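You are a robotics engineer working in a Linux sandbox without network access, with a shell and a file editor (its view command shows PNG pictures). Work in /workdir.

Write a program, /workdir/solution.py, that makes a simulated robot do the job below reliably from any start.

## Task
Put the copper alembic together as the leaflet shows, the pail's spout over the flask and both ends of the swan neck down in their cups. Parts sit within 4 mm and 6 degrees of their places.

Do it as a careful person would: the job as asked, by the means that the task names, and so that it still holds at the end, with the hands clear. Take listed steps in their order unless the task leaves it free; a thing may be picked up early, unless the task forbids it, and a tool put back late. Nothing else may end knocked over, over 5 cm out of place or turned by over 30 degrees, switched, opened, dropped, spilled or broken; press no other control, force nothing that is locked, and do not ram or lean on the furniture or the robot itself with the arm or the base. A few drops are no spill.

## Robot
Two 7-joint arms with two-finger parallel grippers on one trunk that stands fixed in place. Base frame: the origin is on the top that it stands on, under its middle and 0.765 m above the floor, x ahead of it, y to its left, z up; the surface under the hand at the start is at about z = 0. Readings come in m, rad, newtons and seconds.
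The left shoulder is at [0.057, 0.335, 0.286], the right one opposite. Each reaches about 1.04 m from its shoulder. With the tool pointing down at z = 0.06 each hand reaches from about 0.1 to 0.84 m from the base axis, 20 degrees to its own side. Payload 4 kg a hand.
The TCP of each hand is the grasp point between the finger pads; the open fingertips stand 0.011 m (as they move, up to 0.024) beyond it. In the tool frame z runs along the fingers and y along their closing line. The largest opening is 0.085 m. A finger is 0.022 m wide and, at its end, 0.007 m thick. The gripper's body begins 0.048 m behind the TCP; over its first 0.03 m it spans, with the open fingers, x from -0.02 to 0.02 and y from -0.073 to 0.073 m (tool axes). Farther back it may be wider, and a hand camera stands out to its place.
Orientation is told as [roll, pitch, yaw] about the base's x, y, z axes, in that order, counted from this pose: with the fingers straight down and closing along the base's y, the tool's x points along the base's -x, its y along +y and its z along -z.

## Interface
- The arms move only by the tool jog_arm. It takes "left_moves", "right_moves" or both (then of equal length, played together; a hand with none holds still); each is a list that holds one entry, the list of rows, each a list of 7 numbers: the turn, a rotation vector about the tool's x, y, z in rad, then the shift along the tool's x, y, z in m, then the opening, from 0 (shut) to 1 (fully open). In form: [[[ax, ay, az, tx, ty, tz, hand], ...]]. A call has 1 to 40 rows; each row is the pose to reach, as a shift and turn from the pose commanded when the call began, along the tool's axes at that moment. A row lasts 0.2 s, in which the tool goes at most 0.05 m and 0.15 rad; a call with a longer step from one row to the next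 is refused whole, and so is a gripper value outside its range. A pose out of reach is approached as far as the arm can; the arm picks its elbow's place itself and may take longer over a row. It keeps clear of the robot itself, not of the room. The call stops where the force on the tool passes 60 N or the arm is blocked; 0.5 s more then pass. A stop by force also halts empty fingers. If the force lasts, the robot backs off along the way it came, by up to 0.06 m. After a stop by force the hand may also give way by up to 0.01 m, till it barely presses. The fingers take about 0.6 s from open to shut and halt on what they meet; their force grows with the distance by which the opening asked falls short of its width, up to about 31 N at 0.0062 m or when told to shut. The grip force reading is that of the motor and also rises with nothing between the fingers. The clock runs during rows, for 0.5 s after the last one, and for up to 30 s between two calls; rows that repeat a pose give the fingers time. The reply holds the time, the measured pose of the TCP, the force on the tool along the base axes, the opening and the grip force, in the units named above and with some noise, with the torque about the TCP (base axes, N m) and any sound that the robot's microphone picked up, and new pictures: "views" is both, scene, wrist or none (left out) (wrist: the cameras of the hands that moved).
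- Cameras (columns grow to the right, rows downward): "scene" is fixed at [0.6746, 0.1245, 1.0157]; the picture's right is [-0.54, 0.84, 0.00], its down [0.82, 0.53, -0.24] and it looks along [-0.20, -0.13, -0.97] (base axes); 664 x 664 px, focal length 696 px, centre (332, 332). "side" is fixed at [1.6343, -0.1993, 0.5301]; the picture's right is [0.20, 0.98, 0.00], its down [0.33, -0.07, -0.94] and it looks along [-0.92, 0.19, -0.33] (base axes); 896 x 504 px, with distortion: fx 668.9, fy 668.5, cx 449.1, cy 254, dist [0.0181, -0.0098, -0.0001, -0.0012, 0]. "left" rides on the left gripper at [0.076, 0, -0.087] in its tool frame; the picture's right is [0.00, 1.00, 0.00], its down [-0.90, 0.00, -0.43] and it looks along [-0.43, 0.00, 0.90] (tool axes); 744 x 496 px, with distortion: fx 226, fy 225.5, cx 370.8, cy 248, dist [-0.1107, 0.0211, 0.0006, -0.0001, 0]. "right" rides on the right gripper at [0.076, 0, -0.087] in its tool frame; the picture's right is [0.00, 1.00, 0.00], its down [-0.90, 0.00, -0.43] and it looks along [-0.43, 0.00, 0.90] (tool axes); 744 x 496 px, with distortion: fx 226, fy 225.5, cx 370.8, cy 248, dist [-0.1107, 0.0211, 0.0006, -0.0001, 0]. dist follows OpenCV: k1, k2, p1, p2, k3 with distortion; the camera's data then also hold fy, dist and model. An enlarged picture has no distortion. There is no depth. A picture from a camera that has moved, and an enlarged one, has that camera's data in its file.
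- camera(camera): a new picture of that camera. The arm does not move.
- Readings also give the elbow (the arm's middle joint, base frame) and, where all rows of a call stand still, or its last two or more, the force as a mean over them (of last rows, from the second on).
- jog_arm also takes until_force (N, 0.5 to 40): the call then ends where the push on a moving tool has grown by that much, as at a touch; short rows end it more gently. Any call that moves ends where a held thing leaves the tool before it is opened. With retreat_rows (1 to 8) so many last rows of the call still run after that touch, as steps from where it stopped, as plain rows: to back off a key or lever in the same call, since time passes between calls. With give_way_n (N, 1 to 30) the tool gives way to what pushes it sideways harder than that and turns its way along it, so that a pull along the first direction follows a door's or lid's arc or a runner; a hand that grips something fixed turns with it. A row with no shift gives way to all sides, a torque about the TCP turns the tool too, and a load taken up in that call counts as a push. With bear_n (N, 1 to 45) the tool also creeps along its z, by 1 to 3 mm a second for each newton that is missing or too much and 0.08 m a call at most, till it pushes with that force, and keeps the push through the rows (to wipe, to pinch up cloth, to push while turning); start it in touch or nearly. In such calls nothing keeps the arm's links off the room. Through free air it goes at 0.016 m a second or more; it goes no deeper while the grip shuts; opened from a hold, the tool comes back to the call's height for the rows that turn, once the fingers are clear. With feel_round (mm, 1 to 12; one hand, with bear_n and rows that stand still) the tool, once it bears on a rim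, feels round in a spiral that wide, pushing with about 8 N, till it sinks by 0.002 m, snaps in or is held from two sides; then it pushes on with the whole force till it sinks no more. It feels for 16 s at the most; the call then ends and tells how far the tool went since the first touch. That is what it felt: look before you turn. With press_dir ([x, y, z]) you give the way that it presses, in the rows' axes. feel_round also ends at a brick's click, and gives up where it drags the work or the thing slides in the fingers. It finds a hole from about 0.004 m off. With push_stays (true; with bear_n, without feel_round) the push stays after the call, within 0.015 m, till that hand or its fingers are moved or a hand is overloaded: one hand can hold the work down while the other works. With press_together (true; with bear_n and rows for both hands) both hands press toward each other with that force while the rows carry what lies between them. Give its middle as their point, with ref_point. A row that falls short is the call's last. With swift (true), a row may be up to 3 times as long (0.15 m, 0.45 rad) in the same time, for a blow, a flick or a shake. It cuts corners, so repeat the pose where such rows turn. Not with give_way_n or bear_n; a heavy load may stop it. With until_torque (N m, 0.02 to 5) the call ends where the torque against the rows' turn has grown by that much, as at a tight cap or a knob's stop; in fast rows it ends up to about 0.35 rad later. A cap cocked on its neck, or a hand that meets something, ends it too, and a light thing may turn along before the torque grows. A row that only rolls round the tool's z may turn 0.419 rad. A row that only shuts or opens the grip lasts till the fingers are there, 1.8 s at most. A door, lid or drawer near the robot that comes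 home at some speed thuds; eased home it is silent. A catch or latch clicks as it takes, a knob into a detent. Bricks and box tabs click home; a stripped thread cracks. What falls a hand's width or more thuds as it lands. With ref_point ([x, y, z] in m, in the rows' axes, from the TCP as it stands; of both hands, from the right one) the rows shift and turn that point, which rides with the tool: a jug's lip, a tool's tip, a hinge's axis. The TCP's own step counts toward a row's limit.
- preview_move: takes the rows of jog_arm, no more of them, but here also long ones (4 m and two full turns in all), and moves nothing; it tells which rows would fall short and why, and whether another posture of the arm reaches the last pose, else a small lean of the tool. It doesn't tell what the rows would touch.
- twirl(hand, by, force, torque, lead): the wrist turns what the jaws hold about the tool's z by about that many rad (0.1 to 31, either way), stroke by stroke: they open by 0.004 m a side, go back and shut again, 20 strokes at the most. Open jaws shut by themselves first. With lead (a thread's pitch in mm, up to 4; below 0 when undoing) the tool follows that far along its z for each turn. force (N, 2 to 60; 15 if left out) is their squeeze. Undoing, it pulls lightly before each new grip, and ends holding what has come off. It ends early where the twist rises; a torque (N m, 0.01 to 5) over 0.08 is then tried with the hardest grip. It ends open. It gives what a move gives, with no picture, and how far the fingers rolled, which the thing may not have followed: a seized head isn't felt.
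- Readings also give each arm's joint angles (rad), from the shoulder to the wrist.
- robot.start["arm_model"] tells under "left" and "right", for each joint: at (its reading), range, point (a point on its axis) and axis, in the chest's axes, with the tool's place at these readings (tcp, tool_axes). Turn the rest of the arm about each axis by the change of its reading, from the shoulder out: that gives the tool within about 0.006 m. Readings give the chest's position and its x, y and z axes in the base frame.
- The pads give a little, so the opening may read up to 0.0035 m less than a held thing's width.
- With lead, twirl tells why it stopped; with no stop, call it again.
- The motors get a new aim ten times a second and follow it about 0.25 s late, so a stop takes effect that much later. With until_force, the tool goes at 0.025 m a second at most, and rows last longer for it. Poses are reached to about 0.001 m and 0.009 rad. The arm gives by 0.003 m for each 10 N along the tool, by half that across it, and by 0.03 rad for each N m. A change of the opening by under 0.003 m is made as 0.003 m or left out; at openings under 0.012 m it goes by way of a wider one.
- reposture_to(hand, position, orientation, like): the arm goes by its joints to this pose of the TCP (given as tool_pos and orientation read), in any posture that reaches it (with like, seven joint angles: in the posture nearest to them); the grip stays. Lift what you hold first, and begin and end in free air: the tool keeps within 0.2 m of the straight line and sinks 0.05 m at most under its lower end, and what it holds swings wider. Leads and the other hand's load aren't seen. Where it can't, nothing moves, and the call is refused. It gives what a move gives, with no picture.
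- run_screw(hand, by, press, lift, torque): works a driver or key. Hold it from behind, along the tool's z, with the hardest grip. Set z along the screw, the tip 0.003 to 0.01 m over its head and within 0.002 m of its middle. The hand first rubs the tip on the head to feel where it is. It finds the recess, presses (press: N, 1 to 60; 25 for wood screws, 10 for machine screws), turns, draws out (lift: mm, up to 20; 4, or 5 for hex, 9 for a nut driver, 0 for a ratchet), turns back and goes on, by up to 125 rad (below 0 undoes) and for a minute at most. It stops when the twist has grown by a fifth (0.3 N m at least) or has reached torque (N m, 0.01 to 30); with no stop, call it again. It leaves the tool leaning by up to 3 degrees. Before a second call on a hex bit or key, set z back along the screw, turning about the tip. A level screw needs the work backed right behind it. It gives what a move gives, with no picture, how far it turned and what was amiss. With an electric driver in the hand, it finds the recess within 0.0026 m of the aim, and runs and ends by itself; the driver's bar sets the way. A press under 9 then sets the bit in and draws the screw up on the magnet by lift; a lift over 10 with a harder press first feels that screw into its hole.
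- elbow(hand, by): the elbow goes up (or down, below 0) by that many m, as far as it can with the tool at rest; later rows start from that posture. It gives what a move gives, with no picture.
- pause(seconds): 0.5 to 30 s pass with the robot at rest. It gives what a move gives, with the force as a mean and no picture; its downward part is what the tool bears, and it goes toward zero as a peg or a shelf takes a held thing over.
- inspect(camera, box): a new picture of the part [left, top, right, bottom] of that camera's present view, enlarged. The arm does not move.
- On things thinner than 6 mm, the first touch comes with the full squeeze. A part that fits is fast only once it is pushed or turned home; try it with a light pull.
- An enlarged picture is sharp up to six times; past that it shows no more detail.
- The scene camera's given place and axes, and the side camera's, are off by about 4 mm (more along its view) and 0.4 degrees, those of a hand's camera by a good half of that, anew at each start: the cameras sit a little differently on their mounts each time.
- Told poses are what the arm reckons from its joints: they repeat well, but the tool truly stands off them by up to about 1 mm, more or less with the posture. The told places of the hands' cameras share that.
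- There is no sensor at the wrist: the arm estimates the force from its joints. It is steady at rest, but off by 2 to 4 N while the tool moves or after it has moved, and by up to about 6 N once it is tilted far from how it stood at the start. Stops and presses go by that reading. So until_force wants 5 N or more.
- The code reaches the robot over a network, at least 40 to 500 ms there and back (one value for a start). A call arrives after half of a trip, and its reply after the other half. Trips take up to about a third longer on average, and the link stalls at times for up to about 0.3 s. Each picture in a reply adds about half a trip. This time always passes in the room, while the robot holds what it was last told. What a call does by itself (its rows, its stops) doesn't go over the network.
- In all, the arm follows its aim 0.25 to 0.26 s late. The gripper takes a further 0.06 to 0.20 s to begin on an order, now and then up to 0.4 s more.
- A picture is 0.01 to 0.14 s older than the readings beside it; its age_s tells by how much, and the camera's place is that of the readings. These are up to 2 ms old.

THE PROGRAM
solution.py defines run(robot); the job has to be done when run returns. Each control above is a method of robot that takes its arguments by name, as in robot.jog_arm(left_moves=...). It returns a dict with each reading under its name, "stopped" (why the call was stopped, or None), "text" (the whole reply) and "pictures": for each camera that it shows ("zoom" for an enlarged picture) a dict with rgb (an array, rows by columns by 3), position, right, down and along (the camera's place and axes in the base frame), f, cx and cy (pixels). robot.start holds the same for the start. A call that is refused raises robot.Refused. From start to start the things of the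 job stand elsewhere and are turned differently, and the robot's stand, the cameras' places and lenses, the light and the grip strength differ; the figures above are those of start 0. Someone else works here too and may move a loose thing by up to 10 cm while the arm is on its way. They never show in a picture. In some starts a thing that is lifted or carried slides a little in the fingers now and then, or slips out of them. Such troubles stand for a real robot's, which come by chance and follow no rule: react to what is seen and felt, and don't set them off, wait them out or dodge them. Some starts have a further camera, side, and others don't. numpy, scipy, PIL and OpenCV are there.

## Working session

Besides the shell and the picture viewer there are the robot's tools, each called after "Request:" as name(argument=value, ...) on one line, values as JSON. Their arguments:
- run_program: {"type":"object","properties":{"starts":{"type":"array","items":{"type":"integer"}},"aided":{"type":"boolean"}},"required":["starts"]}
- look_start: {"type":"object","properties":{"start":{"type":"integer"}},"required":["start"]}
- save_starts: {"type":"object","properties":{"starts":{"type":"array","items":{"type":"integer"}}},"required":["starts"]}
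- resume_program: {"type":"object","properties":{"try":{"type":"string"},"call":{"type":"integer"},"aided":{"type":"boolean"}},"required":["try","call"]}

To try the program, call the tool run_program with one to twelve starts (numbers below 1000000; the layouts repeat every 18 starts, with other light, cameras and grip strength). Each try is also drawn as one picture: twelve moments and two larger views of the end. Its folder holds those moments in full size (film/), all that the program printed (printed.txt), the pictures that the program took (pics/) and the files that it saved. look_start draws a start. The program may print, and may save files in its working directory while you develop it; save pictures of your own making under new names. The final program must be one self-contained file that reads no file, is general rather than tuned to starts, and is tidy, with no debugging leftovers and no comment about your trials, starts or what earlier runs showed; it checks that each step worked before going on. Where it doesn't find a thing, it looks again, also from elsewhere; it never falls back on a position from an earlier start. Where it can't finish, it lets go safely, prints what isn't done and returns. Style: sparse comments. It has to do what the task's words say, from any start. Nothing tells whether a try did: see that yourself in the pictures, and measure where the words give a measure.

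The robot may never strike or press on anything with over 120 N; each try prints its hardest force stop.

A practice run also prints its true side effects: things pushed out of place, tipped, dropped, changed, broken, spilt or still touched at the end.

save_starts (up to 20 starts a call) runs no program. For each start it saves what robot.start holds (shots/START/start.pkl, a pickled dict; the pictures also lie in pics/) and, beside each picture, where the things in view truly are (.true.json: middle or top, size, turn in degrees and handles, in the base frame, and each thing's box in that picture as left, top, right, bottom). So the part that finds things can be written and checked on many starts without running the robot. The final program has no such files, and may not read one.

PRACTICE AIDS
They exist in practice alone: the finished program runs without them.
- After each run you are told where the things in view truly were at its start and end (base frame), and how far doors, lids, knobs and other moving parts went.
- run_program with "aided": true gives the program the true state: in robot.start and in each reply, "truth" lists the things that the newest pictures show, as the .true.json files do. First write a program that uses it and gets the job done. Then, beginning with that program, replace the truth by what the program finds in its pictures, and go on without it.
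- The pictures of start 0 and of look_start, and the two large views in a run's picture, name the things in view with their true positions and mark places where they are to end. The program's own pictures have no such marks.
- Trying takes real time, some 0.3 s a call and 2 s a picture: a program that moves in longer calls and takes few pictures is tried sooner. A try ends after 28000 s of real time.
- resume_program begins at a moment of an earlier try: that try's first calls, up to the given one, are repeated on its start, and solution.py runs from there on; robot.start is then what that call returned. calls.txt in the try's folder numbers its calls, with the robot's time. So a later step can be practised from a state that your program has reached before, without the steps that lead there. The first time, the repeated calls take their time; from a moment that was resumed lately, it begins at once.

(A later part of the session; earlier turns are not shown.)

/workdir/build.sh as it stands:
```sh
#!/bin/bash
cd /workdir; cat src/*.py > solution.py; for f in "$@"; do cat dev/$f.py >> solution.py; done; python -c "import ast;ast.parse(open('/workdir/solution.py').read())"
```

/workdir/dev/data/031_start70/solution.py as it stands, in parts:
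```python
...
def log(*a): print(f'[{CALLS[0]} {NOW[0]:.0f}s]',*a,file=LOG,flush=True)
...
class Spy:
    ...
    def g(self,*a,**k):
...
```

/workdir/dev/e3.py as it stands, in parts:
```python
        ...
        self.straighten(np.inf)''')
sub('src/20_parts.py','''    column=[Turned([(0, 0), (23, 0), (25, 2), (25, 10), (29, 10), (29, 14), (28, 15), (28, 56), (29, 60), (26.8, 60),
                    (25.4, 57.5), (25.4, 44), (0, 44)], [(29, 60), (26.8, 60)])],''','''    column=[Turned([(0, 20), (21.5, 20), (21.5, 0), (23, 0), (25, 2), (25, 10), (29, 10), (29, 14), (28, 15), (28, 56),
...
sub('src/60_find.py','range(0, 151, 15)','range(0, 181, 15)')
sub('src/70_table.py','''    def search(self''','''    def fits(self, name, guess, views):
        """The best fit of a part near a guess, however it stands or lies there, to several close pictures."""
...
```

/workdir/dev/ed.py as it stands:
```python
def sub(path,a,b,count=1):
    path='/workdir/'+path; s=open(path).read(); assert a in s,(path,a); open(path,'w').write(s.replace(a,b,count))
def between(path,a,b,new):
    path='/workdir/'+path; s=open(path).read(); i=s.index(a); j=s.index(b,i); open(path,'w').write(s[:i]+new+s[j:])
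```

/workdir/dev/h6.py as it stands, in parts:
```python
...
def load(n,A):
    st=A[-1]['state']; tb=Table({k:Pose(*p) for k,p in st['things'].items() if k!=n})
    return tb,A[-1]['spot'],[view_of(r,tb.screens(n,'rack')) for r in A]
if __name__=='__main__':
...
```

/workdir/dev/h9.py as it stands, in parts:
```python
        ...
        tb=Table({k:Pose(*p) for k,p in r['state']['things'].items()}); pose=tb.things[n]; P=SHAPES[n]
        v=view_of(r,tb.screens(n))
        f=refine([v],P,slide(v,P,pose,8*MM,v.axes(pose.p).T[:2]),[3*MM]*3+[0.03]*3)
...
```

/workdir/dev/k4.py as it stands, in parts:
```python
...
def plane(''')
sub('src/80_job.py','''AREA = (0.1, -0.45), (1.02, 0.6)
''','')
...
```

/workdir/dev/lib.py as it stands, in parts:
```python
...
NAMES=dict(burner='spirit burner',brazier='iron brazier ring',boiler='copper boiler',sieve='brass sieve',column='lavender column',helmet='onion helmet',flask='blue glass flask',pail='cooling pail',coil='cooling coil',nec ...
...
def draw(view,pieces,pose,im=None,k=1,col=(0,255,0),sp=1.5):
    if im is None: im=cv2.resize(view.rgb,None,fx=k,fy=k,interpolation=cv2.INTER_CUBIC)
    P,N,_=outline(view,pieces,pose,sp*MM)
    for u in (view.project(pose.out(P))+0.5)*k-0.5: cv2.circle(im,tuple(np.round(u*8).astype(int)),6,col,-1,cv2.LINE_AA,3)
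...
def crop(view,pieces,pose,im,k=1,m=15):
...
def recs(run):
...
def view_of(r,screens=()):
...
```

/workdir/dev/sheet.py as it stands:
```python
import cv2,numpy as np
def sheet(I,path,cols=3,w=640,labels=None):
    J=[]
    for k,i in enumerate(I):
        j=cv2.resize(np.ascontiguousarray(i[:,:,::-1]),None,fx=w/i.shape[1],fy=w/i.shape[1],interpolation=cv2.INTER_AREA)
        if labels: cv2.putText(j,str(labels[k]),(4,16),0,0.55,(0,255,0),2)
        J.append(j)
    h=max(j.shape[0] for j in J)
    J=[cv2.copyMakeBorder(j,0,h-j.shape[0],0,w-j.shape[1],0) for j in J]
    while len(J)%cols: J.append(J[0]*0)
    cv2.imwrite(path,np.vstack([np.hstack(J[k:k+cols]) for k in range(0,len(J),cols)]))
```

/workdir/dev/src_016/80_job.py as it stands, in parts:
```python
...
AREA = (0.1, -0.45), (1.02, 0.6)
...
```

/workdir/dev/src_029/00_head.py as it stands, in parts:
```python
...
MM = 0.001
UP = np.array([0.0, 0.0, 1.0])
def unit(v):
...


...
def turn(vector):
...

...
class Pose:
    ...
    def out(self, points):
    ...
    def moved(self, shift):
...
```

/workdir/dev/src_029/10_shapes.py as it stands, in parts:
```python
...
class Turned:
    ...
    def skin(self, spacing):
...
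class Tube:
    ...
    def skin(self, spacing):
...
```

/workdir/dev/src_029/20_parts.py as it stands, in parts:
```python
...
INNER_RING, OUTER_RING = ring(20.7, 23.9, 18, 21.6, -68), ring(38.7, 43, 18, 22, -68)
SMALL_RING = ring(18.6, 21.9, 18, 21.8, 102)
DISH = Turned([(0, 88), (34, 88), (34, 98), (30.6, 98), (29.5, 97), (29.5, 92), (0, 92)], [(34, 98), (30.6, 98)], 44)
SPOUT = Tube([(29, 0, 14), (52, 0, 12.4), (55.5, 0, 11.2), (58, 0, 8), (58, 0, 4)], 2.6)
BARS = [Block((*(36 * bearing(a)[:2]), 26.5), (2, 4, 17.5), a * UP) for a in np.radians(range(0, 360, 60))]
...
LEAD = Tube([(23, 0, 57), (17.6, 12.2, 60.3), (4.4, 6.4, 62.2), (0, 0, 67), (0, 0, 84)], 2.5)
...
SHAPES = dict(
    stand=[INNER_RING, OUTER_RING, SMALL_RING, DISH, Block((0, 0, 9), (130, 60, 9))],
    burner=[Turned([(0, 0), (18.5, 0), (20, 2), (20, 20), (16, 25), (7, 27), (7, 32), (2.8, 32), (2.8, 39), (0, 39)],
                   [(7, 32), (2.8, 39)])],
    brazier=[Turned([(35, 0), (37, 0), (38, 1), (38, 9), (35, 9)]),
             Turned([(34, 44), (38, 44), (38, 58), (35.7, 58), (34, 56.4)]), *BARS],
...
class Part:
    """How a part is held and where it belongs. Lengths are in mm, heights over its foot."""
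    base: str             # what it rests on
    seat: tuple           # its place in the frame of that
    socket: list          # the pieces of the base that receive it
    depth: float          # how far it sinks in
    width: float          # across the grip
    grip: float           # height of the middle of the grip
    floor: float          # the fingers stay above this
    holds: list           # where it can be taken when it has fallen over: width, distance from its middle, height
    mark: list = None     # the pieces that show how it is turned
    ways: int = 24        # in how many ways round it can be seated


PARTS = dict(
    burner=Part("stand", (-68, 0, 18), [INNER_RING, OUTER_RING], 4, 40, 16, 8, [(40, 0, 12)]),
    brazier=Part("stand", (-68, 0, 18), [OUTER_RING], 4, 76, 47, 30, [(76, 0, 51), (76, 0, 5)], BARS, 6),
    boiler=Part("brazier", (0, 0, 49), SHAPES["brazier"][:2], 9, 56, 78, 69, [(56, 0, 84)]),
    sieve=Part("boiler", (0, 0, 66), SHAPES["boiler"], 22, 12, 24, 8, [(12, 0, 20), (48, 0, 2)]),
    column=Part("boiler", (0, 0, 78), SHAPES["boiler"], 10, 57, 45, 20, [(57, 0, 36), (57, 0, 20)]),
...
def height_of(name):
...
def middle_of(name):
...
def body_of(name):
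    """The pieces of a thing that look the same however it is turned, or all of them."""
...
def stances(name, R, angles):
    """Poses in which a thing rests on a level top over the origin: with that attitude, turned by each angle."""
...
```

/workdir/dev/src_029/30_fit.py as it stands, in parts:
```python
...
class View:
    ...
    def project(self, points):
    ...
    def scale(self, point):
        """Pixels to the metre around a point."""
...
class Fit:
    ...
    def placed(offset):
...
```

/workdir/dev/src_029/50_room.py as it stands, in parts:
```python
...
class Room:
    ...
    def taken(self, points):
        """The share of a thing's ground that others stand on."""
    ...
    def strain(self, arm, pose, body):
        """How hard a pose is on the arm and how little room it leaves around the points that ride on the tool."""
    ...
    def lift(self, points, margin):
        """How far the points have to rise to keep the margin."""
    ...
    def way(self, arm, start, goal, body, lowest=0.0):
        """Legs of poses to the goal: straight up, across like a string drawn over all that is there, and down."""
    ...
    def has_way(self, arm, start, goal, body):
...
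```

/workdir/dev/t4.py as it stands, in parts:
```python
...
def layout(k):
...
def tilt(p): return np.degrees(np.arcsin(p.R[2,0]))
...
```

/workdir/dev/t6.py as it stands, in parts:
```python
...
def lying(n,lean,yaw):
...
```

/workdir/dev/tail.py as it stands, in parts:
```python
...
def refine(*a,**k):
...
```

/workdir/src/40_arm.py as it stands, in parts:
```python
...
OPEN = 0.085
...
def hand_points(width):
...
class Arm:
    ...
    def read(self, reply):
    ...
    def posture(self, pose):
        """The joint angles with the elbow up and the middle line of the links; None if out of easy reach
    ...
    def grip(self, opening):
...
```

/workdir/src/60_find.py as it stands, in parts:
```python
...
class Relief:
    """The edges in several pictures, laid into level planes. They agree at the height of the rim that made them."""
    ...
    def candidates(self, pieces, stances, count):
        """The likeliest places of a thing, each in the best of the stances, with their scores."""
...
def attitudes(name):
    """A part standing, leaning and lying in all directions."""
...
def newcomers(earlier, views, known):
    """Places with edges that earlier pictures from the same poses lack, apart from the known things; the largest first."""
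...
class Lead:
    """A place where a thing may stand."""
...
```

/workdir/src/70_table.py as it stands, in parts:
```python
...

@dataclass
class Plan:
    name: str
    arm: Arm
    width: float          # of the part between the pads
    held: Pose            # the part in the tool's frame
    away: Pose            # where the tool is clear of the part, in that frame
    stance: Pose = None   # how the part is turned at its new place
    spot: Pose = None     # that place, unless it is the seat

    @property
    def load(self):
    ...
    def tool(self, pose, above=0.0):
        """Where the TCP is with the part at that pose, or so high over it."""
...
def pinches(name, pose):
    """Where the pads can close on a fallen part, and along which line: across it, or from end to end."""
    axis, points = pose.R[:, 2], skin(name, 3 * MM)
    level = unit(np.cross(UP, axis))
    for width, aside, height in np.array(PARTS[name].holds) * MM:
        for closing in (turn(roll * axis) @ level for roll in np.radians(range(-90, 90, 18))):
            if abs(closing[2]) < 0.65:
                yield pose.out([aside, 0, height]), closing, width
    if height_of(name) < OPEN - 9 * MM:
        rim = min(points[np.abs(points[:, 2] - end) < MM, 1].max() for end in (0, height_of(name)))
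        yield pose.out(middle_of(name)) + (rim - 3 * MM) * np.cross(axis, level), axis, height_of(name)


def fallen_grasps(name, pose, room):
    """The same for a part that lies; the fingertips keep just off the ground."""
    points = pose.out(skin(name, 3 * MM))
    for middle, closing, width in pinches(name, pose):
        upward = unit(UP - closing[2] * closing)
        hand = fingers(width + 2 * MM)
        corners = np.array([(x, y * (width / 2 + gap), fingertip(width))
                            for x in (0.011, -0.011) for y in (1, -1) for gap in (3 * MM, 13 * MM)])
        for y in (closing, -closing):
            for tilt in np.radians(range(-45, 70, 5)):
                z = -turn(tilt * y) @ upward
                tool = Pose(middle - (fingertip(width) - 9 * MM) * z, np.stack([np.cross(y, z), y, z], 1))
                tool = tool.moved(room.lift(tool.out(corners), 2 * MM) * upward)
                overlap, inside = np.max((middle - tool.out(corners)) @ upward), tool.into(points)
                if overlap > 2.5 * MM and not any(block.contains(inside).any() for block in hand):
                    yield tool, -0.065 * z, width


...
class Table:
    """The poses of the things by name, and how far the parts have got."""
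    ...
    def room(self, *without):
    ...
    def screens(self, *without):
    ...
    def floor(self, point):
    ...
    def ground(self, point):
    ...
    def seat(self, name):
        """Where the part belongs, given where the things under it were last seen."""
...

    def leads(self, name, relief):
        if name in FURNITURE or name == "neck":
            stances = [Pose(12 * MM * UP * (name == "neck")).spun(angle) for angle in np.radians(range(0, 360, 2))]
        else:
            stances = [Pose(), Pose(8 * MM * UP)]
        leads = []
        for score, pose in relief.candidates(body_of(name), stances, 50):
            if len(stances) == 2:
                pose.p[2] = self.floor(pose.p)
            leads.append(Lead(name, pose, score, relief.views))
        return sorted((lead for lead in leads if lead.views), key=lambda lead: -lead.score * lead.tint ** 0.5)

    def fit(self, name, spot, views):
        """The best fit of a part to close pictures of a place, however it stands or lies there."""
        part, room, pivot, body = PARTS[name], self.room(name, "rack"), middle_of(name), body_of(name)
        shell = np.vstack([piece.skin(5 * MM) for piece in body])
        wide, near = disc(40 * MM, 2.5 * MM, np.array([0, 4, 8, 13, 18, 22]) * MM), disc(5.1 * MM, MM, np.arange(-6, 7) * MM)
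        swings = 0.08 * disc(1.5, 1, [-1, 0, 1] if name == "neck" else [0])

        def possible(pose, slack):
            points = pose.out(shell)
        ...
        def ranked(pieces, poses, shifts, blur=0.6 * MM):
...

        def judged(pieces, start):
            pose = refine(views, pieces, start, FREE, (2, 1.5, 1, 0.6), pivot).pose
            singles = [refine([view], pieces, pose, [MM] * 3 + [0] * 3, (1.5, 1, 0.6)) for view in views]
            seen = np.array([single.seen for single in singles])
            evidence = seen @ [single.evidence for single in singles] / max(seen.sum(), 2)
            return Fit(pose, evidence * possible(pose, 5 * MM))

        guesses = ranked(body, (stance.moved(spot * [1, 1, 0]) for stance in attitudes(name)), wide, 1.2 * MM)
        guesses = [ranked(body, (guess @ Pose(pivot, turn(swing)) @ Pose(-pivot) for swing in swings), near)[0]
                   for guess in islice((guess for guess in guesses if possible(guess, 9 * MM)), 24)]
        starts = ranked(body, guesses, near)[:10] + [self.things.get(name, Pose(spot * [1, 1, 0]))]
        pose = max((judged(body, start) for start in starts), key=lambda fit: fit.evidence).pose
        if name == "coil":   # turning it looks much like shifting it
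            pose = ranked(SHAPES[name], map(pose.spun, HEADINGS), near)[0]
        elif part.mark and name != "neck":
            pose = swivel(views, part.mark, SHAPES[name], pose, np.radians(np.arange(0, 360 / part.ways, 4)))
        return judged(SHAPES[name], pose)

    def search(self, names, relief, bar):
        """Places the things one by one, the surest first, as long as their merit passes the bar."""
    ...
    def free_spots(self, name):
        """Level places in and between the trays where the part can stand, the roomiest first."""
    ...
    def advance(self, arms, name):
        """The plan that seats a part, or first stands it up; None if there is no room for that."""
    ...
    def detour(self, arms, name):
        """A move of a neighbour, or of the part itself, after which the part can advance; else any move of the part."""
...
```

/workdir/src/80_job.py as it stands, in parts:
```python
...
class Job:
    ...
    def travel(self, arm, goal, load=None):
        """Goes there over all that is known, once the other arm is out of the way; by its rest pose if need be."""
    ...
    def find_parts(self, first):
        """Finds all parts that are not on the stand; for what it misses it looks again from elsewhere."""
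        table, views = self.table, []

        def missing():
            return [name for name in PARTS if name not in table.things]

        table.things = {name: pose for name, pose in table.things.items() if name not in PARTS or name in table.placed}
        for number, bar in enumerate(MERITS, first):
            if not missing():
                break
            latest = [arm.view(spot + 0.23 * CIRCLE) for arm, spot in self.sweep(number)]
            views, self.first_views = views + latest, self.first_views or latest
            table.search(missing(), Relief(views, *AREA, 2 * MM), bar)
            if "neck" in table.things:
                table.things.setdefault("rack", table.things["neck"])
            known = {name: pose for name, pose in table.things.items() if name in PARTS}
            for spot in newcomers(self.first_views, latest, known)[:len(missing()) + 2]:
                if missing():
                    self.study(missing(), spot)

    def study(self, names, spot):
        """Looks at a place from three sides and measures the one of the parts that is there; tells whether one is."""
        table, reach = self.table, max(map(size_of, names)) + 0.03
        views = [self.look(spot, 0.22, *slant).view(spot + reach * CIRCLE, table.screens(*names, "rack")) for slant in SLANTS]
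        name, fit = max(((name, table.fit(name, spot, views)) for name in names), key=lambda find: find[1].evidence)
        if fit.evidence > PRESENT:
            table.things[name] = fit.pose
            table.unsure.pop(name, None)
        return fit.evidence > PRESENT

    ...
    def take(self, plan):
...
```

```bash
cd /workdir/dev && cat /tmp/a.txt /tmp/b.txt 2>/dev/null | grep -o "nec[-9][^|]*" | tr '\n' ';'; cat > t8.py <<'E'
from t6 import *
C=collections.Counter()
for i in range(int(sys.argv[1]),int(sys.argv[2])):
    k,j,tb=layout(i); t=time.time(); out=[]; rng=np.random.default_rng(i); n='neck'
    for m in list(PARTS)[:-1]: tb.things[m]=tb.seat(m); tb.seated.add(m); tb.placed.add(m)
    home=tb.things[n]; room=tb.room(n)
    for lean in (90,-90,90,-90):
        for _ in range(400):
            p=home.p+rng.uniform(0,1)*(tb.seat(n).p-home.p)+rng.normal(0,0.06,3); p[2]=rng.choice([0.002,0.009,0.014])
            pose=lying(n,lean,rng.uniform(0,6.28)).moved(p)
            if 0<room.lift(pose.out(skin(n,4*MM)),0.004)<0.005: break
        tb.things[n]=pose; s=''; kind='long'
        for step in range(5):
            q=tb.advance(j.arms,n)
            if q: s+=f'{q.arm.side[0]}{tilt(q.tool(tb.things[n])):.0f}>{tilt(q.tool((q.spot or tb.seat(n))@q.stance)):.0f}'; kind='direct' if step==0 else 'detour'; break
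            try: q=tb.detour(j.arms,n); s+='D'; tb.things[q.name]=q.result
            except Trouble: s+='NONE'; kind='none'; break
        C[lean,kind]+=1; out.append(f'{lean} {s}')
    print(k,np.round(tb.seat(n).p[:2]*1e3),'|'.join(out),'%.0f'%(time.time()-t),flush=True)
print(C)
E
export OMP_NUM_THREADS=1; (timeout 560 python t8.py 0 9 > /tmp/a.txt & timeout 560 python t8.py 9 18 > /tmp/b.txt; wait); echo; cat /tmp/a.txt /tmp/b.txt
```

```text
nec90 D(nec)w10r-45>45 37;nec90 D(nec)w10r-45>45 42;nec90 D(nec)w10r35>-55 44;nec90 D(nec)w10r-45>45 29;nec90 w10r-40>50 35;nec-90 NONE 56;nec-90 w10l-45>45 22;nec-90 D(nec)w10l-30>60 50;nec90 D(nec)w10l60>-30 55;nec90 D(nec)w10r-40>50 29;nec90 D(nec)w10r-40>50 46;nec90 w10l-45>45 127;nec-90 D(nec)w10l-45>45 25;nec-90 NONE 79;nec-90 D(nec)w10l-20>70 31;nec-90 w10l-20>70 37;nec90 D(nec)w10r35>-55 29;nec-90 D(nec)w10l-35>55 24;
0 [467. -38.] 90 l-42>45|-90 l-38>50|90 NONE|-90 l45>-45 4
1 [500. -76.] 90 Dr-45>45|-90 l-30>60|90 NONE|-90 l-35>55 5
2 [449. -50.] 90 r42>-45|-90 l-45>45|90 NONE|-90 l-24>65 4
3 [449. -48.] 90 NONE|-90 NONE|90 NONE|-90 l24>-65 4
4 [535. -44.] 90 NONE|-90 l-45>45|90 NONE|-90 NONE 6
5 [520. -48.] 90 l55>-30|-90 NONE|90 Dr-35>55|-90 l-35>55 6
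6 [483. -84.] 90 NONE|-90 NONE|90 NONE|-90 l-30>60 6
7 [480. -16.] 90 NONE|-90 NONE|90 NONE|-90 l-40>50 7
8 [511. -60.] 90 NONE|-90 Dl-45>45|90 NONE|-90 Dl-45>45 12
Counter({(90, 'none'): 13, (-90, 'direct'): 11, (-90, 'none'): 5, (90, 'direct'): 3, (90, 'detour'): 2, (-90, 'detour'): 2})
9 [448. -48.] 90 NONE|-90 NONE|90 NONE|-90 NONE 6
10 [519. -48.] 90 NONE|-90 NONE|90 NONE|-90 l-35>55 6
11 [482.  43.] 90 l-33>55|-90 l-45>45|90 l-42>45|-90 Dl-35>55 3
12 [481.  49.] 90 NONE|-90 l-42>45|90 NONE|-90 l-38>50 4
13 [494.  65.] 90 NONE|-90 NONE|90 Dl45>-45|-90 l-45>45 7
14 [481. -94.] 90 r-42>45|-90 NONE|90 NONE|-90 l-15>75 7
15 [491. -77.] 90 r55>-35|-90 l-45>45|90 NONE|-90 l-20>70 5
16 [507. -59.] 90 NONE|-90 l-35>55|90 NONE|-90 NONE 11
17 [462. -45.] 90 NONE|-90 NONE|90 Dr35>-55|-90 l-45>45 11
Counter({(90, 'none'): 12, (-90, 'direct'): 10, (-90, 'none'): 7, (90, 'direct'): 4, (90, 'detour'): 2, (-90, 'detour'): 1})
```

```bash
cd /workdir/dev && cp -r ../src src_031 && python - <<'E'
from ed import *
import re
sub('src/20_parts.py','''@dataclass
class Part:''','''@dataclass
class Hold:
    """A round place by which a part can be taken when it has fallen over, in mm and degrees."""
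    width: float
    height: float
    aside: float = 0.0
    slant: float = 0.0


@dataclass
class Part:''')
sub('src/20_parts.py','    holds: list           # where it can be taken when it has fallen over: width, distance from its middle, height\n','    holds: list\n')
between('src/20_parts.py','PARTS = dict(','FALLEN','''NECK_HOLDS = [Hold(10, 32, 56), Hold(10, 50, 56), Hold(10, 76.4, 50.7, -24), Hold(10, 98.7, 26, -67),
              Hold(10, 106.1, 8.5, -67), Hold(10, 113.5, -9, -67), Hold(10, 93, -56)]
PARTS = dict(
    burner=Part("stand", (-68, 0, 18), [INNER_RING, OUTER_RING], 4, 40, 16, 8, [Hold(40, 12)]),
    brazier=Part("stand", (-68, 0, 18), [OUTER_RING], 4, 76, 47, 30, [Hold(76, 51), Hold(76, 5)], BARS, 6),
    boiler=Part("brazier", (0, 0, 49), SHAPES["brazier"][:2], 9, 56, 78, 69, [Hold(56, 84)]),
    sieve=Part("boiler", (0, 0, 66), SHAPES["boiler"], 22, 12, 24, 8, [Hold(12, 20), Hold(48, 2)]),
    column=Part("boiler", (0, 0, 78), SHAPES["boiler"], 10, 57, 45, 20, [Hold(57, 36), Hold(57, 20)]),
    helmet=Part("column", (0, 0, 50), SHAPES["column"], 10, 20, 61, 52, [Hold(20, 67), Hold(60, 27), Hold(50, 2)]),
    flask=Part("stand", (102, 0, 18), [SMALL_RING], 4, 36, 21, 9, [Hold(36, 20), Hold(36, 8)]),
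    pail=Part("stand", (44, 0, 92), [DISH], 6, 59, 61, 30, [Hold(59, 46), Hold(58, 20)], [SPOUT], 1),
    coil=Part("pail", (0, 0, 3), SHAPES["pail"][:1], 72, 20, 96, 80, [Hold(20, 98), Hold(51, 38)], [LEAD], 1),
    neck=Part("coil", (-56, 0, 95), SHAPES["coil"][:1], 10, 10, 106, 90, NECK_HOLDS, SHAPES["neck"], 1))
''')
between('src/70_table.py','    axis, points = pose.R[:, 2], skin(name, 3 * MM)','def fallen_grasps','''    for hold in PARTS[name].holds:
        axis = pose.R @ turn([0, np.radians(hold.slant), 0]) @ UP
        for closing in (turn(roll * axis) @ unit(np.cross(UP, axis)) for roll in np.radians(range(-90, 90, 18))):
            if abs(closing[2]) < 0.65:
                yield pose.out([hold.aside * MM, 0, hold.height * MM]), closing, hold.width * MM
    if height_of(name) < OPEN - 9 * MM:
        axis, points = pose.R[:, 2], skin(name, 3 * MM)
        rim = min(points[np.abs(points[:, 2] - end) < MM, 1].max() for end in (0, height_of(name)))
        yield pose.out(middle_of(name)) + (rim - 3 * MM) * unit(UP - axis[2] * axis), axis, height_of(name)


''')
E
export OMP_NUM_THREADS=1; (timeout 560 python t8.py 0 9 > /tmp/a.txt & timeout 560 python t8.py 9 18 > /tmp/b.txt; wait); echo; cat /tmp/a.txt /tmp/b.txt
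```

```text
0 [467. -38.] 90 l-42>45|-90 l-30>60|90 NONE|-90 l28>-47 11
1 [500. -76.] 90 Dr45>-45|-90 l-35>55|90 NONE|-90 l-30>60 14
2 [449. -50.] 90 r38>-50|-90 l-45>45|90 NONE|-90 l-33>55 11
3 [449. -48.] 90 NONE|-90 NONE|90 r-35>19|-90 l28>-60 14
4 [535. -44.] 90 NONE|-90 l-4>20|90 NONE|-90 NONE 35
5 [520. -48.] 90 l55>-30|-90 NONE|90 r-45>40|-90 l-10>61 11
6 [483. -84.] 90 NONE|-90 l0>-66|90 Dr-35>48|-90 l20>-70 17
7 [480. -16.] 90 NONE|-90 NONE|90 NONE|-90 l-28>47 22
8 [511. -60.] 90 r-38>51|-90 Dl-45>45|90 NONE|-90 l-40>50 14
Counter({(-90, 'direct'): 13, (90, 'none'): 10, (90, 'direct'): 6, (-90, 'none'): 4, (90, 'detour'): 2, (-90, 'detour'): 1})
9 [448. -48.] 90 Dr-45>40|-90 l-0>23|90 r-42>34|-90 Dl-45>45 13
10 [519. -48.] 90 NONE|-90 l-10>61|90 NONE|-90 l-5>64 18
11 [482.  43.] 90 r-28>11|-90 l-45>45|90 l-42>45|-90 Dl-30>60 8
12 [481.  49.] 90 NONE|-90 l-42>45|90 NONE|-90 l-38>50 14
13 [494.  65.] 90 NONE|-90 NONE|90 NONE|-90 l-45>45 23
14 [481. -94.] 90 r-42>45|-90 NONE|90 r31>-50|-90 l-14>75 18
15 [491. -77.] 90 r-38>38|-90 l-38>38|90 NONE|-90 l-15>75 16
16 [507. -59.] 90 NONE|-90 l-14>58|90 l60>-25|-90 NONE 20
17 [462. -45.] 90 NONE|-90 NONE|90 r-45>40|-90 l-45>45 14
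Counter({(-90, 'direct'): 12, (90, 'none'): 9, (90, 'direct'): 8, (-90, 'none'): 4, (-90, 'detour'): 2, (90, 'detour'): 1})
```

```bash
cd /workdir/dev && python - <<'E'
s=open('t8.py').read()
s=s.replace("except Trouble: s+='NONE'; kind='none'; break","""except Trouble:
                s+='NONE'; kind='none'; G=list(fallen_grasps(n,pose,room))
                P=[(a,g) for g in G for a in j.arms if a.posture(g[0]) and a.posture(g[0].moved(g[1])) and a.posture(g[0].moved(0.07*UP))]
                S=[(a,g) for a,g in P if room.strain(a,g[0],hand_points(0.022))<np.inf]
                W=[1 for a,g in S[:30] if room.has_way(a,a.rest,g[0].moved(g[1]),hand_points(OPEN))]
                s+=f'{np.round(p[:2]*1e3)} {len(G)}/{len(P)}/{len(S)}/{len(W)} spots {len(tb.free_spots(n))}'; break""")
open('t8.py','w').write(s)
E
export OMP_NUM_THREADS=1; (timeout 560 python t8.py 0 8 > /tmp/a.txt & timeout 560 python t8.py 10 18 > /tmp/b.txt; wait); cat /tmp/a.txt /tmp/b.txt | grep -o "NONE[^|]*" | tr '\n' ';'
```

```text
NONE[236. 175.] 1139/558/159/27 spots 17;NONE[343.  61.] 1060/870/162/30 spots 19;NONE[262.  16.] 758/413/203/30 spots 20;NONE[268.  92.] 1066/738/112/30 spots 19;NONE[206. 102.] 1049/441/112/30 spots 18;NONE[287.  50.] 1210/863/421/30 spots 17;NONE[296. 165.] 1147/731/389/30 spots 17;NONE[ 536. -173.] 1091/906/208/24 spots 15 35;NONE[393.  19.] 886/666/150/30 spots 21;NONE[283.  38.] 1067/781/330/27 spots 19;NONE[282. 207.] 1061/554/229/30 spots 18;NONE[304. 152.] 1071/600/170/29 spots 19;NONE[330. 119.] 1067/774/211/25 spots 20;NONE[400. 134.] 1142/931/320/30 spots 20;NONE[362.  86.] 901/755/158/30 spots 19;NONE[323. 197.] 1090/645/147/30 spots 21;NONE[307. 168.] 812/502/79/29 spots 19;NONE[311. 194.] 856/563/45/29 spots 18;NONE[513. 260.] 1101/804/392/30 spots 19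;NONE[298. 176.] 680/392/32/30 spots 17;NONE[194. 161.] 1092/274/212/25 spots 20;NONE[431. 115.] 1266/984/390/30 spots 18;NONE[502. 175.] 1116/944/515/30 spots 19;NONE[376.  70.] 830/616/122/27 spots 19 25;NONE[294.  63.] 1059/672/214/30 spots 15;NONE[230.  48.] 758/259/207/28 spots 16;
```

```bash
cd /workdir/dev && python - <<'E'
from ed import *
sub('src/70_table.py','''                tool = tool.moved(room.lift(tool.out(corners), 2 * MM) * upward)
''','''                below = points[:, 2].min() + 2 * MM - tool.out(corners)[:, 2].min()
                tool = tool.moved(max(room.lift(tool.out(corners), 2 * MM), below) * upward)
''')
sub('src/70_table.py','the fingertips keep just off the ground.','the fingertips keep just off the ground, here and wherever it is laid down.')
E
export OMP_NUM_THREADS=1; (timeout 570 python t8.py 0 9 > /tmp/a.txt & timeout 570 python t8.py 9 18 > /tmp/b.txt; wait); cat /tmp/a.txt /tmp/b.txt
```

```text
0 [467. -38.] 90 r-35>19|-90 l-45>45|90 Dr-40>44|-90 l40>-50 5
1 [500. -76.] 90 Dr45>-45|-90 l-35>55|90 Dr-45>45|-90 l-35>55 9
2 [449. -50.] 90 r-35>55|-90 l-45>45|90 Dr-45>40|-90 l-20>70 5
3 [449. -48.] 90 Dr-45>40|-90 Dl-15>75|90 r-35>19|-90 l-15>75 6
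4 [535. -44.] 90 Dr-45>40|-90 l-45>45|90 Dr-45>45|-90 Dl45>-45 23
5 [520. -48.] 90 r-35>19|-90 Dl-35>55|90 r-40>44|-90 l-35>55 6
6 [483. -84.] 90 Dr-40>44|-90 Dl-35>55|90 Dr-35>48|-90 l-35>55 9
7 [480. -16.] 90 Dr-45>40|-90 Dl-45>45|90 Dr-45>40|-90 l-40>50 17
8 [511. -60.] 90 r-35>19|-90 Dl-45>45|90 Dl60>-30|-90 l-40>50 11
Counter({(-90, 'direct'): 12, (90, 'detour'): 12, (90, 'direct'): 6, (-90, 'detour'): 6})
9 [448. -48.] 90 Dr-45>40|-90 Dl-40>50|90 Dr-35>19|-90 Dl-45>45 14
10 [519. -48.] 90 Dr-35>19|-90 Dl-35>55|90 Dr-35>48|-90 l-35>55 12
11 [482.  43.] 90 Dl-45>45|-90 l-40>50|90 Dl45>-45|-90 Dl-30>60 10
12 [481.  49.] 90 Dl-45>45|-90 l-40>50|90 Dl-45>45|-90 l-40>50 6
13 [494.  65.] 90 Dl-45>45|-90 Dl-45>45|90 Dl-45>45|-90 l-40>50 10
14 [481. -94.] 90 r-40>44|-90 Dl-45>45|90 Dr-45>45|-90 l-15>75 8
15 [491. -77.] 90 r-45>45|-90 l40>-50|90 Dr-40>44|-90 l-25>65 10
16 [507. -59.] 90 Dr35>-55|-90 l-35>55|90 Dr-40>44|-90 Dl30>-60 17
17 [462. -45.] 90 Dr-35>19|-90 Dl-45>45|90 r-45>45|-90 l-45>45 13
Counter({(90, 'detour'): 15, (-90, 'direct'): 10, (-90, 'detour'): 8, (90, 'direct'): 3})
```

```bash
cd /workdir/dev && cat > i3.py <<'E'
from lib import *
out=[];lab=[]
for run,calls in (('031_start70',(916,920,1127,1130)),('031_start72',(557,578))):
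    R=recs(run)
    for i,r in enumerate(R):
        if r['call'] in calls:
            st=next(x['state']['things']['neck'] for x in R[i+(r['tag'].startswith('study') or r['call']!=920 and r['call']!=1130):] if 'neck' in x['state']['things'])
            v=view_of(r); p=Pose(*st); f=refine([v],SHAPES['neck'],p,[MM]*3+[0]*3,(1.5,1,0.6))
            out.append(crop(v,SHAPES['neck'],p,draw(v,SHAPES['neck'],p,sp=4))); lab.append(f"{r['call']} {f.match:.2f} {f.agreement:.2f}")
sheet(out,'/workdir/view/i2.png',3,430,lab)
E
python i3.py
```

```text
(no output)
```

View /workdir/view/i2.png

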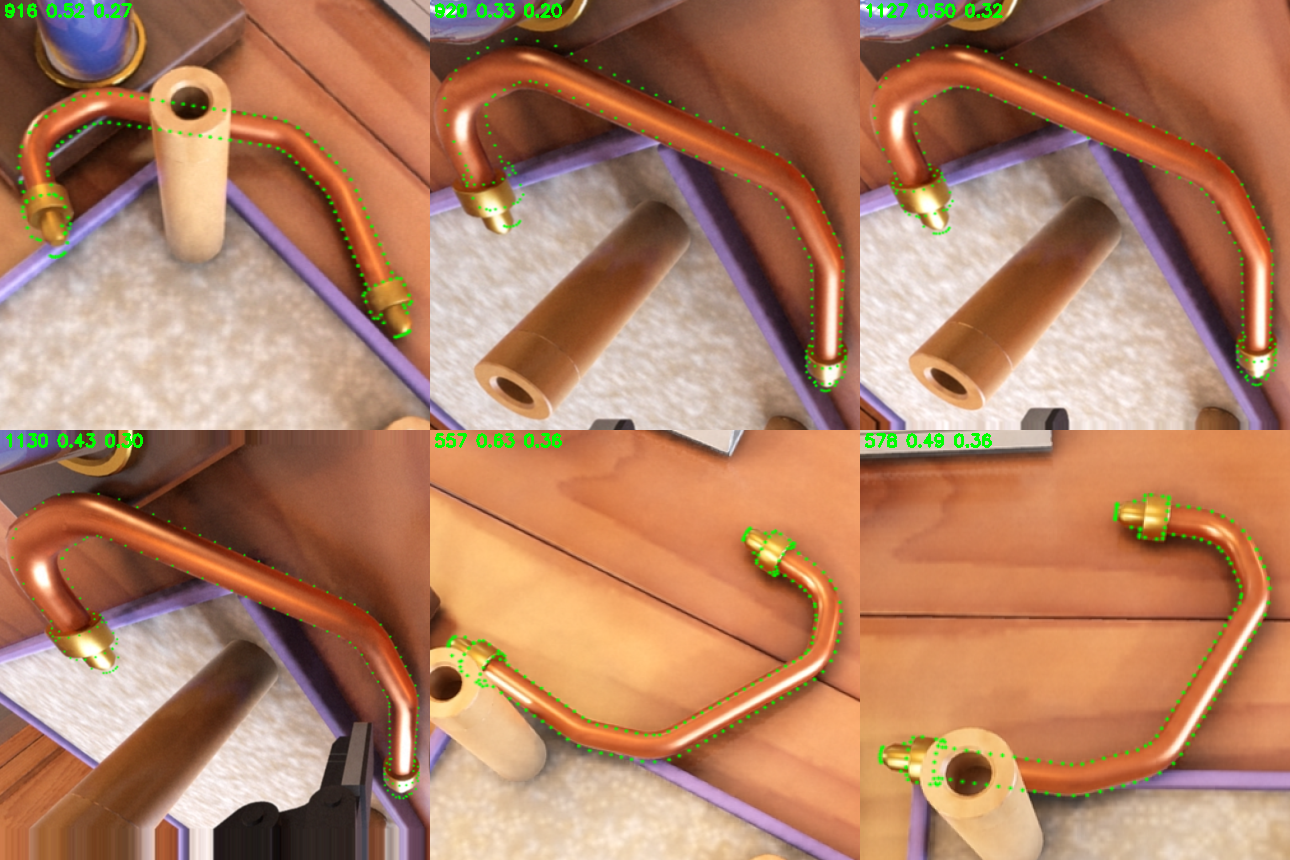

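```bash
cd /workdir/dev && cat > i4.py <<'E'
from h6 import *
out=[]
for run,call in (('031_start72',557),('031_start70',1123)):
    R=recs(run); i=[r['call'] for r in R].index(call); p=Pose(*next(x['state']['things']['neck'] for x in R[i+1:] if 'neck' in x['state']['things']))
    V=[view_of(r) for r in R[i-2:i+1]]
    for v in V[:2]:
        q=refine([v],SHAPES['neck'],p,[MM]*3+[0.02]*3,(1.5,1,0.6),middle_of('neck')); print('%.2f'%q.evidence); q=q.pose
        im=draw(v,SHAPES['neck'],q,k=4,sp=1.5)
        for c in ((-56,0,78),(56,0,14)):
            c=q.out(np.array(c)*MM); h=int(4*0.02*v.scale(c)); out.append(cv2.getRectSubPix(im,(2*h,2*h),tuple(((v.project(c)+0.5)*4).astype(float))))
sheet(out,'/workdir/view/i2.png',4,320)
E
python i4.py
```

```text
0.88
1.34
1.01
0.86
```

View /workdir/view/i2.png

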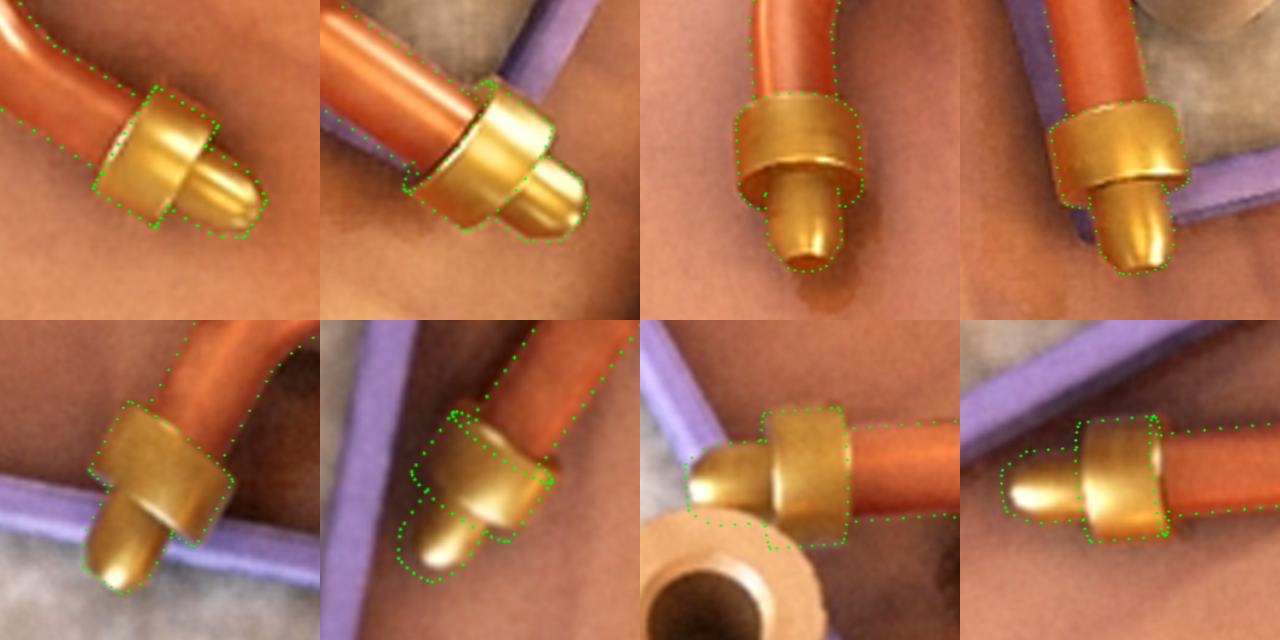

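```bash
cd /workdir/dev && python - <<'E'
from ed import *
between('src/70_table.py','    def leads(self','    def fit(self','''    def leads(self, name, relief):
        angles = np.radians(range(0, 360, 2))
        if name == "neck":   # on its rack, or lying on either side
            kinds = [[stance.moved(height * MM * UP) for stance in stances(name, turn([lean, 0, 0]), angles)]
                     for lean, height in ((0, 12), (np.pi / 2, 7), (-np.pi / 2, 7))]
        else:
            kinds = [[Pose(), Pose(8 * MM * UP)] if name in PARTS else list(map(Pose().spun, angles))]
        leads = []
        for kind in kinds:
            for score, pose in relief.candidates(body_of(name), kind, 50):
                if len(kind) == 2:
                    pose.p[2] = self.floor(pose.p)
                leads.append(Lead(name, pose, score, relief.views))
        return sorted((lead for lead in leads if lead.views), key=lambda lead: -lead.score * lead.tint ** 0.5)

''')
between('src/70_table.py','        guesses = ranked(body, (stance','        if name == "coil"','''        def swung(pose, share):
            return ranked(body, (pose @ Pose(pivot, turn(share * swing)) @ Pose(-pivot) for swing in swings), near)

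        def best(starts):
            return max((judged(body, start) for start in starts), key=lambda fit: fit.evidence).pose

        guesses = ranked(body, (stance.moved(spot * [1, 1, 0]) for stance in attitudes(name)), wide, 1.2 * MM)
        guesses = islice((swung(guess, 1)[0] for guess in guesses if possible(guess, 9 * MM)), 24)
        pose = best(ranked(body, guesses, near)[:10] + [self.things.get(name, Pose(spot * [1, 1, 0]))])
        pose = best(swung(pose, 0.5)[:4] + [pose])
''')
sub('src/80_job.py','table.screens(*names, "rack")) for slant','table.screens(*names)) for slant')
sub('dev/h6.py',"tb.screens(n,'rack')","tb.screens(n)")
E
cat > h10.py <<'E'
from lib import *
import time
for run in sys.argv[2:]:
    R=[r for r in recs(run) if r['tag']=='survey']; S=[R[i:i+5] for i in range(0,len(R)-4,5)]; k=0
    for i,A in enumerate(S):
        T=A[-1]['truth'][NAMES['neck']]
        if i and T['tilt']<10: continue
        k+=1
        if k>int(sys.argv[1]): break
        tb=Table({n:Pose(*p) for n,p in A[-1]['state']['things'].items() if n!='neck'}); V=[view_of(r,tb.screens()) for r in A]; t=time.time()
        L=tb.leads('neck',Relief(V,*AREA,2*MM)); room=tb.room('rack')
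        print(run[-2:],A[-1]['call'],'|'.join('%.0f e%.0f s%.2f m%.2f'%(np.degrees(l.pose.lean),np.linalg.norm(l.pose.out(middle_of('neck'))-T['centre'])*1e3,l.score,l.merit)+(' T%.2f'%room.taken(l.points))*int(room.taken(l.points)>=0.15) for l in L[:4]),'%.0fs'%(time.time()-t),flush=True)
E
export OMP_NUM_THREADS=1; (timeout 570 python h10.py 4 031_start70 031_start72 029_start74 > /tmp/a.txt & timeout 570 python h10.py 4 031_start73 031_start75 031_start80 > /tmp/b.txt; wait); cat /tmp/a.txt /tmp/b.txt
```

```text
70 70 0 e2 s0.36 m1.36|90 e295 s0.36 m0.79 T0.90|90 e333 s0.35 m0.65 T0.78|90 e352 s0.32 m0.70 T0.59 52s
70 882 90 e5 s0.41 m1.11 T0.22|90 e17 s0.29 m0.83 T0.25|90 e21 s0.29 m0.91|90 e192 s0.29 m0.76 T0.50 46s
70 941 90 e5 s0.42 m1.24 T0.20|90 e19 s0.30 m0.83 T0.24|90 e271 s0.27 m0.98 T0.75|90 e13 s0.26 m0.81 53s
70 966 90 e5 s0.41 m1.08 T0.22|90 e24 s0.28 m0.82|90 e19 s0.25 m0.77 T0.25|90 e24 s0.27 m0.66 T0.29 45s
72 69 0 e3 s0.33 m1.36|90 e600 s0.32 m0.83|90 e352 s0.38 m0.76 T0.59|90 e304 s0.36 m0.71 T0.88 46s
72 541 90 e187 s0.28 m0.76 T0.76|90 e325 s0.26 m0.76 T0.76|0 e501 s0.24 m0.86|90 e172 s0.28 m0.67 T0.63 47s
72 608 90 e2 s0.29 m1.13|90 e23 s0.25 m1.00|90 e616 s0.26 m0.76|90 e378 s0.28 m0.52 T0.29 48s
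72 633 90 e3 s0.34 m0.96|90 e321 s0.28 m0.75 T0.74|90 e166 s0.29 m0.70 T0.66|90 e13 s0.26 m0.77 49s
74 65 90 e332 s0.38 m0.74 T0.82|90 e609 s0.31 m0.77|0 e2 s0.34 m1.38|90 e294 s0.37 m0.74 T0.86 46s
74 1144 90 e87 s0.30 m0.75 T0.79|90 e226 s0.29 m0.70 T0.76|90 e35 s0.28 m0.93 T0.22|0 e200 s0.27 m0.64 48s
73 65 0 e1 s0.33 m1.21|90 e349 s0.37 m0.76 T0.61|90 e301 s0.34 m0.82 T0.74|90 e351 s0.29 m0.58 T0.60 52s
73 1047 90 e7 s0.33 m1.19|90 e147 s0.29 m0.87 T0.50|90 e268 s0.25 m0.64 T0.80|0 e113 s0.23 m0.55 45s
73 1120 90 e7 s0.37 m1.33|90 e270 s0.27 m0.80 T0.79|90 e268 s0.25 m0.62 T0.86|90 e276 s0.23 m0.65 T0.68 54s
73 1178 90 e7 s0.39 m1.33|90 e271 s0.26 m0.90 T0.54|90 e11 s0.27 m0.75 T0.17|90 e258 s0.23 m0.79 T0.44 46s
75 70 0 e2 s0.32 m1.22|90 e298 s0.34 m0.70 T0.69|90 e600 s0.31 m0.68|90 e328 s0.30 m0.60 T0.63 46s
75 809 90 e170 s0.25 m0.57 T0.70|90 e175 s0.25 m0.72 T0.40|0 e539 s0.23 m0.73|90 e181 s0.23 m0.78 T0.69 48s
75 870 90 e475 s0.23 m0.58|90 e492 s0.24 m0.73|90 e492 s0.23 m0.64|90 e475 s0.23 m0.60 49s
75 895 90 e136 s0.26 m0.70 T0.68|90 e189 s0.23 m0.80 T0.57|0 e439 s0.24 m0.49|0 e447 s0.24 m0.53 50s
80 70 0 e1 s0.38 m1.44|90 e301 s0.36 m0.58 T0.88|90 e339 s0.37 m0.73 T0.86|90 e172 s0.32 m0.77 T0.48 47s
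80 1085 90 e2 s0.51 m1.26|90 e12 s0.35 m1.15 T0.16|90 e29 s0.28 m0.71 T0.16|90 e278 s0.26 m0.62 T0.80 48s
```

```bash
cd /workdir/dev && python - <<'E'
from ed import *
old=open('src_031/70_table.py').read(); old=old[old.index('    def leads(self'):old.index('    def fit(self')]
between('src/70_table.py','    def leads(self','    def fit(self',old+'''    def lying_neck(self, relief):
        """Where the neck seems to lie on its side, if anywhere. It is too thin to stand out as a newcomer."""
        room, leads = self.room("rack"), []
        for lean in (np.pi / 2, -np.pi / 2):
            ways = [way.moved(7 * MM * UP) for way in stances("neck", turn([lean, 0, 0]), np.radians(range(0, 360, 3)))]
            leads += [Lead("neck", pose, score, relief.views) for score, pose in relief.candidates(SHAPES["neck"], ways, 10)]
        leads = [lead for lead in leads if lead.views and room.taken(lead.points) < 0.35 and lead.merit > 0.85]
        return [lead.pose.out(middle_of("neck")) for lead in sorted(leads, key=lambda lead: -lead.merit)[:1]]

''')
sub('src/80_job.py','''            table.search(missing(), Relief(views, *AREA, 2 * MM), bar)
''','''            relief = Relief(views, *AREA, 2 * MM)
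            table.search(missing(), relief, bar)
''')
sub('src/80_job.py','''            for spot in newcomers(self.first_views, latest, known)[:len(missing()) + 2]:
''','''            spots = table.lying_neck(relief) if "neck" in missing() else []
            for spot in spots + newcomers(self.first_views, latest, known)[:len(missing()) + 2]:
''')
E
cat drop.py; cat script.py; grep -n "PLAN neck\|DROP neck" ../runs/031_start7[023]/log.txt | cut -c1-120 | head; grep -n "PLAN neck" ../runs/028*/log.txt
```

```text
# ---- experiment: let parts fall at random places, take the close views
def assemble(self):
    rng=np.random.default_rng(int(self.robot.start['right_tool_pos'][0]*1e6)); table=self.table
    for arm in self.arms: arm.unwind(); arm.calibrate()
    self.find_furniture(0); self.find_parts(0)
    for name in ('burner','flask','brazier','pail'):
        table.things['keep']=table.things[name]; keep=table.things.pop('keep')
        for swing,_ in SLANTS:
            table.things[name]=table.seat(name)
            try: self.sits(name,self.look(table.things[name].p+height_of(name)*UP,0.16,swing,0.08))
            except Trouble: pass
        table.things[name]=keep
    for name in PARTS:
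        try:
            if TRUTH[NAMES[name]]['tilt']>3: continue
            if name!='neck': table.things[name]=true_pose(name)
            room=table.room(name); home=table.things[name]
            for _ in range(300):
                p=home.p+rng.uniform(0,1)*(table.things['stand'].p-home.p)+rng.normal(0,0.05,3); p[2]=table.floor(p)
                if room.lift(skin(name,8*MM)*[1.3,1.3,1]+p,0.004)<0.016:
                    plan=next(table.plans(self.arms,name,[(Pose(p+0.06*UP),[Pose(R=turn(rng.uniform(0.6,1.1)*bearing(a))@home.R) for a in rng.uniform(0,6.28,6)])]),None)
                    if plan: break
            self.take(plan); arm=plan.arm
            self.travel(arm,plan.tool(plan.spot@plan.stance),plan.load); self.carried=None
            arm.grip(OPEN); arm.go(arm.aim.moved(0.08*UP)); self.robot.pause(seconds=3); self.robot.camera(camera=arm.side); self.robot.camera(camera='scene')
            t=TRUTH[NAMES[name]]; log('DROP',name,t['centre'],t['tilt'])
            if t['centre'][2]>0 and not self.study([name],np.array([*t['centre'][:2]+rng.normal(0,0.008,2),0.02])):
                table.things[name]=Pose(t['centre'])@Pose(-middle_of(name))
        except (Trouble,self.robot.Refused) as e:
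            log('trouble',e)
            try: self.free_hands()
            except Trouble: pass
Job.assemble=assemble
r=robot.start
def say(r): print([np.round(r[k],4).tolist() for k in ('left_tool_pos','left_orientation','left_wrist_force','left_joint angles','left_elbow','right_tool_pos')],[l for l in r['text'].split('\n') if not l.startswith(('time','left_','right_','chest'))])
say(r); say(robot.pause(seconds=2)); say(robot.jog_arm(left_moves=[[[0,0,0,0,0,0,1]]*3],views='none')); robot.camera(camera='scene')
../runs/031_start70/log.txt:298:[843 2175s] PLAN neck left [345. 140. 136.] w10 head -46->-45 tilt 0->0 cost cpu 0.1
../runs/031_start70/log.txt:303:[850 2190s] DROP neck row 12 of 24 tcp [407.  47. 276.]
../runs/031_start70/log.txt:324:[916 2382s] PLAN neck left [316.  87.  33.] w10 head -62->-125 tilt -19->70 FALLEN cpu 0
../runs/031_start70/log.txt:382:[1123 3007s] PLAN neck left [315.  88.  33.] w10 head -63->-128 tilt -19->71 FALLEN cpu 
../runs/031_start70/log.txt:409:[1197 3240s] PLAN neck left [320.  90.  33.] w10 head -63->-120 tilt -19->65 FALLEN cpu 
../runs/031_start72/log.txt:194:[503 1245s] PLAN neck left [276. 140. 136.] w10 head -47->-45 tilt -0->0 cost cpu 0.1
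../runs/031_start72/log.txt:199:[510 1259s] DROP neck row 14 of 26 tcp [392.  54. 291.]
../runs/031_start72/log.txt:216:[578 1470s] PLAN neck none cpu 0.2
../runs/031_start72/log.txt:243:[693 1857s] PLAN neck none cpu 0.3
../runs/031_start72/log.txt:268:[793 2192s] PLAN neck none cpu 0.2
../runs/028_start67/log.txt:228:[664 1546s] PLAN neck left [309. 247. 136.] w10 head -46->-44 tilt 0->-0 cost cpu 0.1
../runs/028_start68/log.txt:227:[654 1556s] PLAN neck left [299.  95. 135.] w10 head -44->-42 tilt 10->10 cost cpu 0.1
../runs/028_start69/log.txt:242:[700 1600s] PLAN neck left [310. 105. 136.] w10 head -46->-43 tilt -0->0 cost cpu 0.1
```

```bash
cd /workdir && cat > dev/neck.py <<'E'

# ---- experiment: let the neck fall at several points of its way
_assemble=Job.assemble
def assemble(self):
    _assemble(self); table=self.table; rng=np.random.default_rng(int(self.robot.start['right_tool_pos'][0]*1e6)+CALLS[0])
    for arm in self.arms: arm.unwind=arm.calibrate=lambda:None
    for k in range(4):
        if len(table.seated)<10: return
        plan=table.advance(self.arms,'neck'); self.take(plan); arm=plan.arm
        legs=table.room().way(arm,plan.tool(table.things['rack']),plan.tool(table.seat('neck'),0.034),np.vstack([hand_points(0.01),plan.load]))
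        share=rng.uniform(0,0.5+k/6); self.travel(arm,legs[1][int(share*len(legs[1]))],plan.load)
        arm.grip(0.022); self.robot.pause(seconds=2); self.robot.camera(camera='scene'); t=TRUTH['swan neck']; log('DROP neck %.2f'%share,t['centre'],t['tilt']); print('drop')
        _assemble(self)
Job.assemble=assemble
E
./build.sh tail neck
```

```text
(no output)
```

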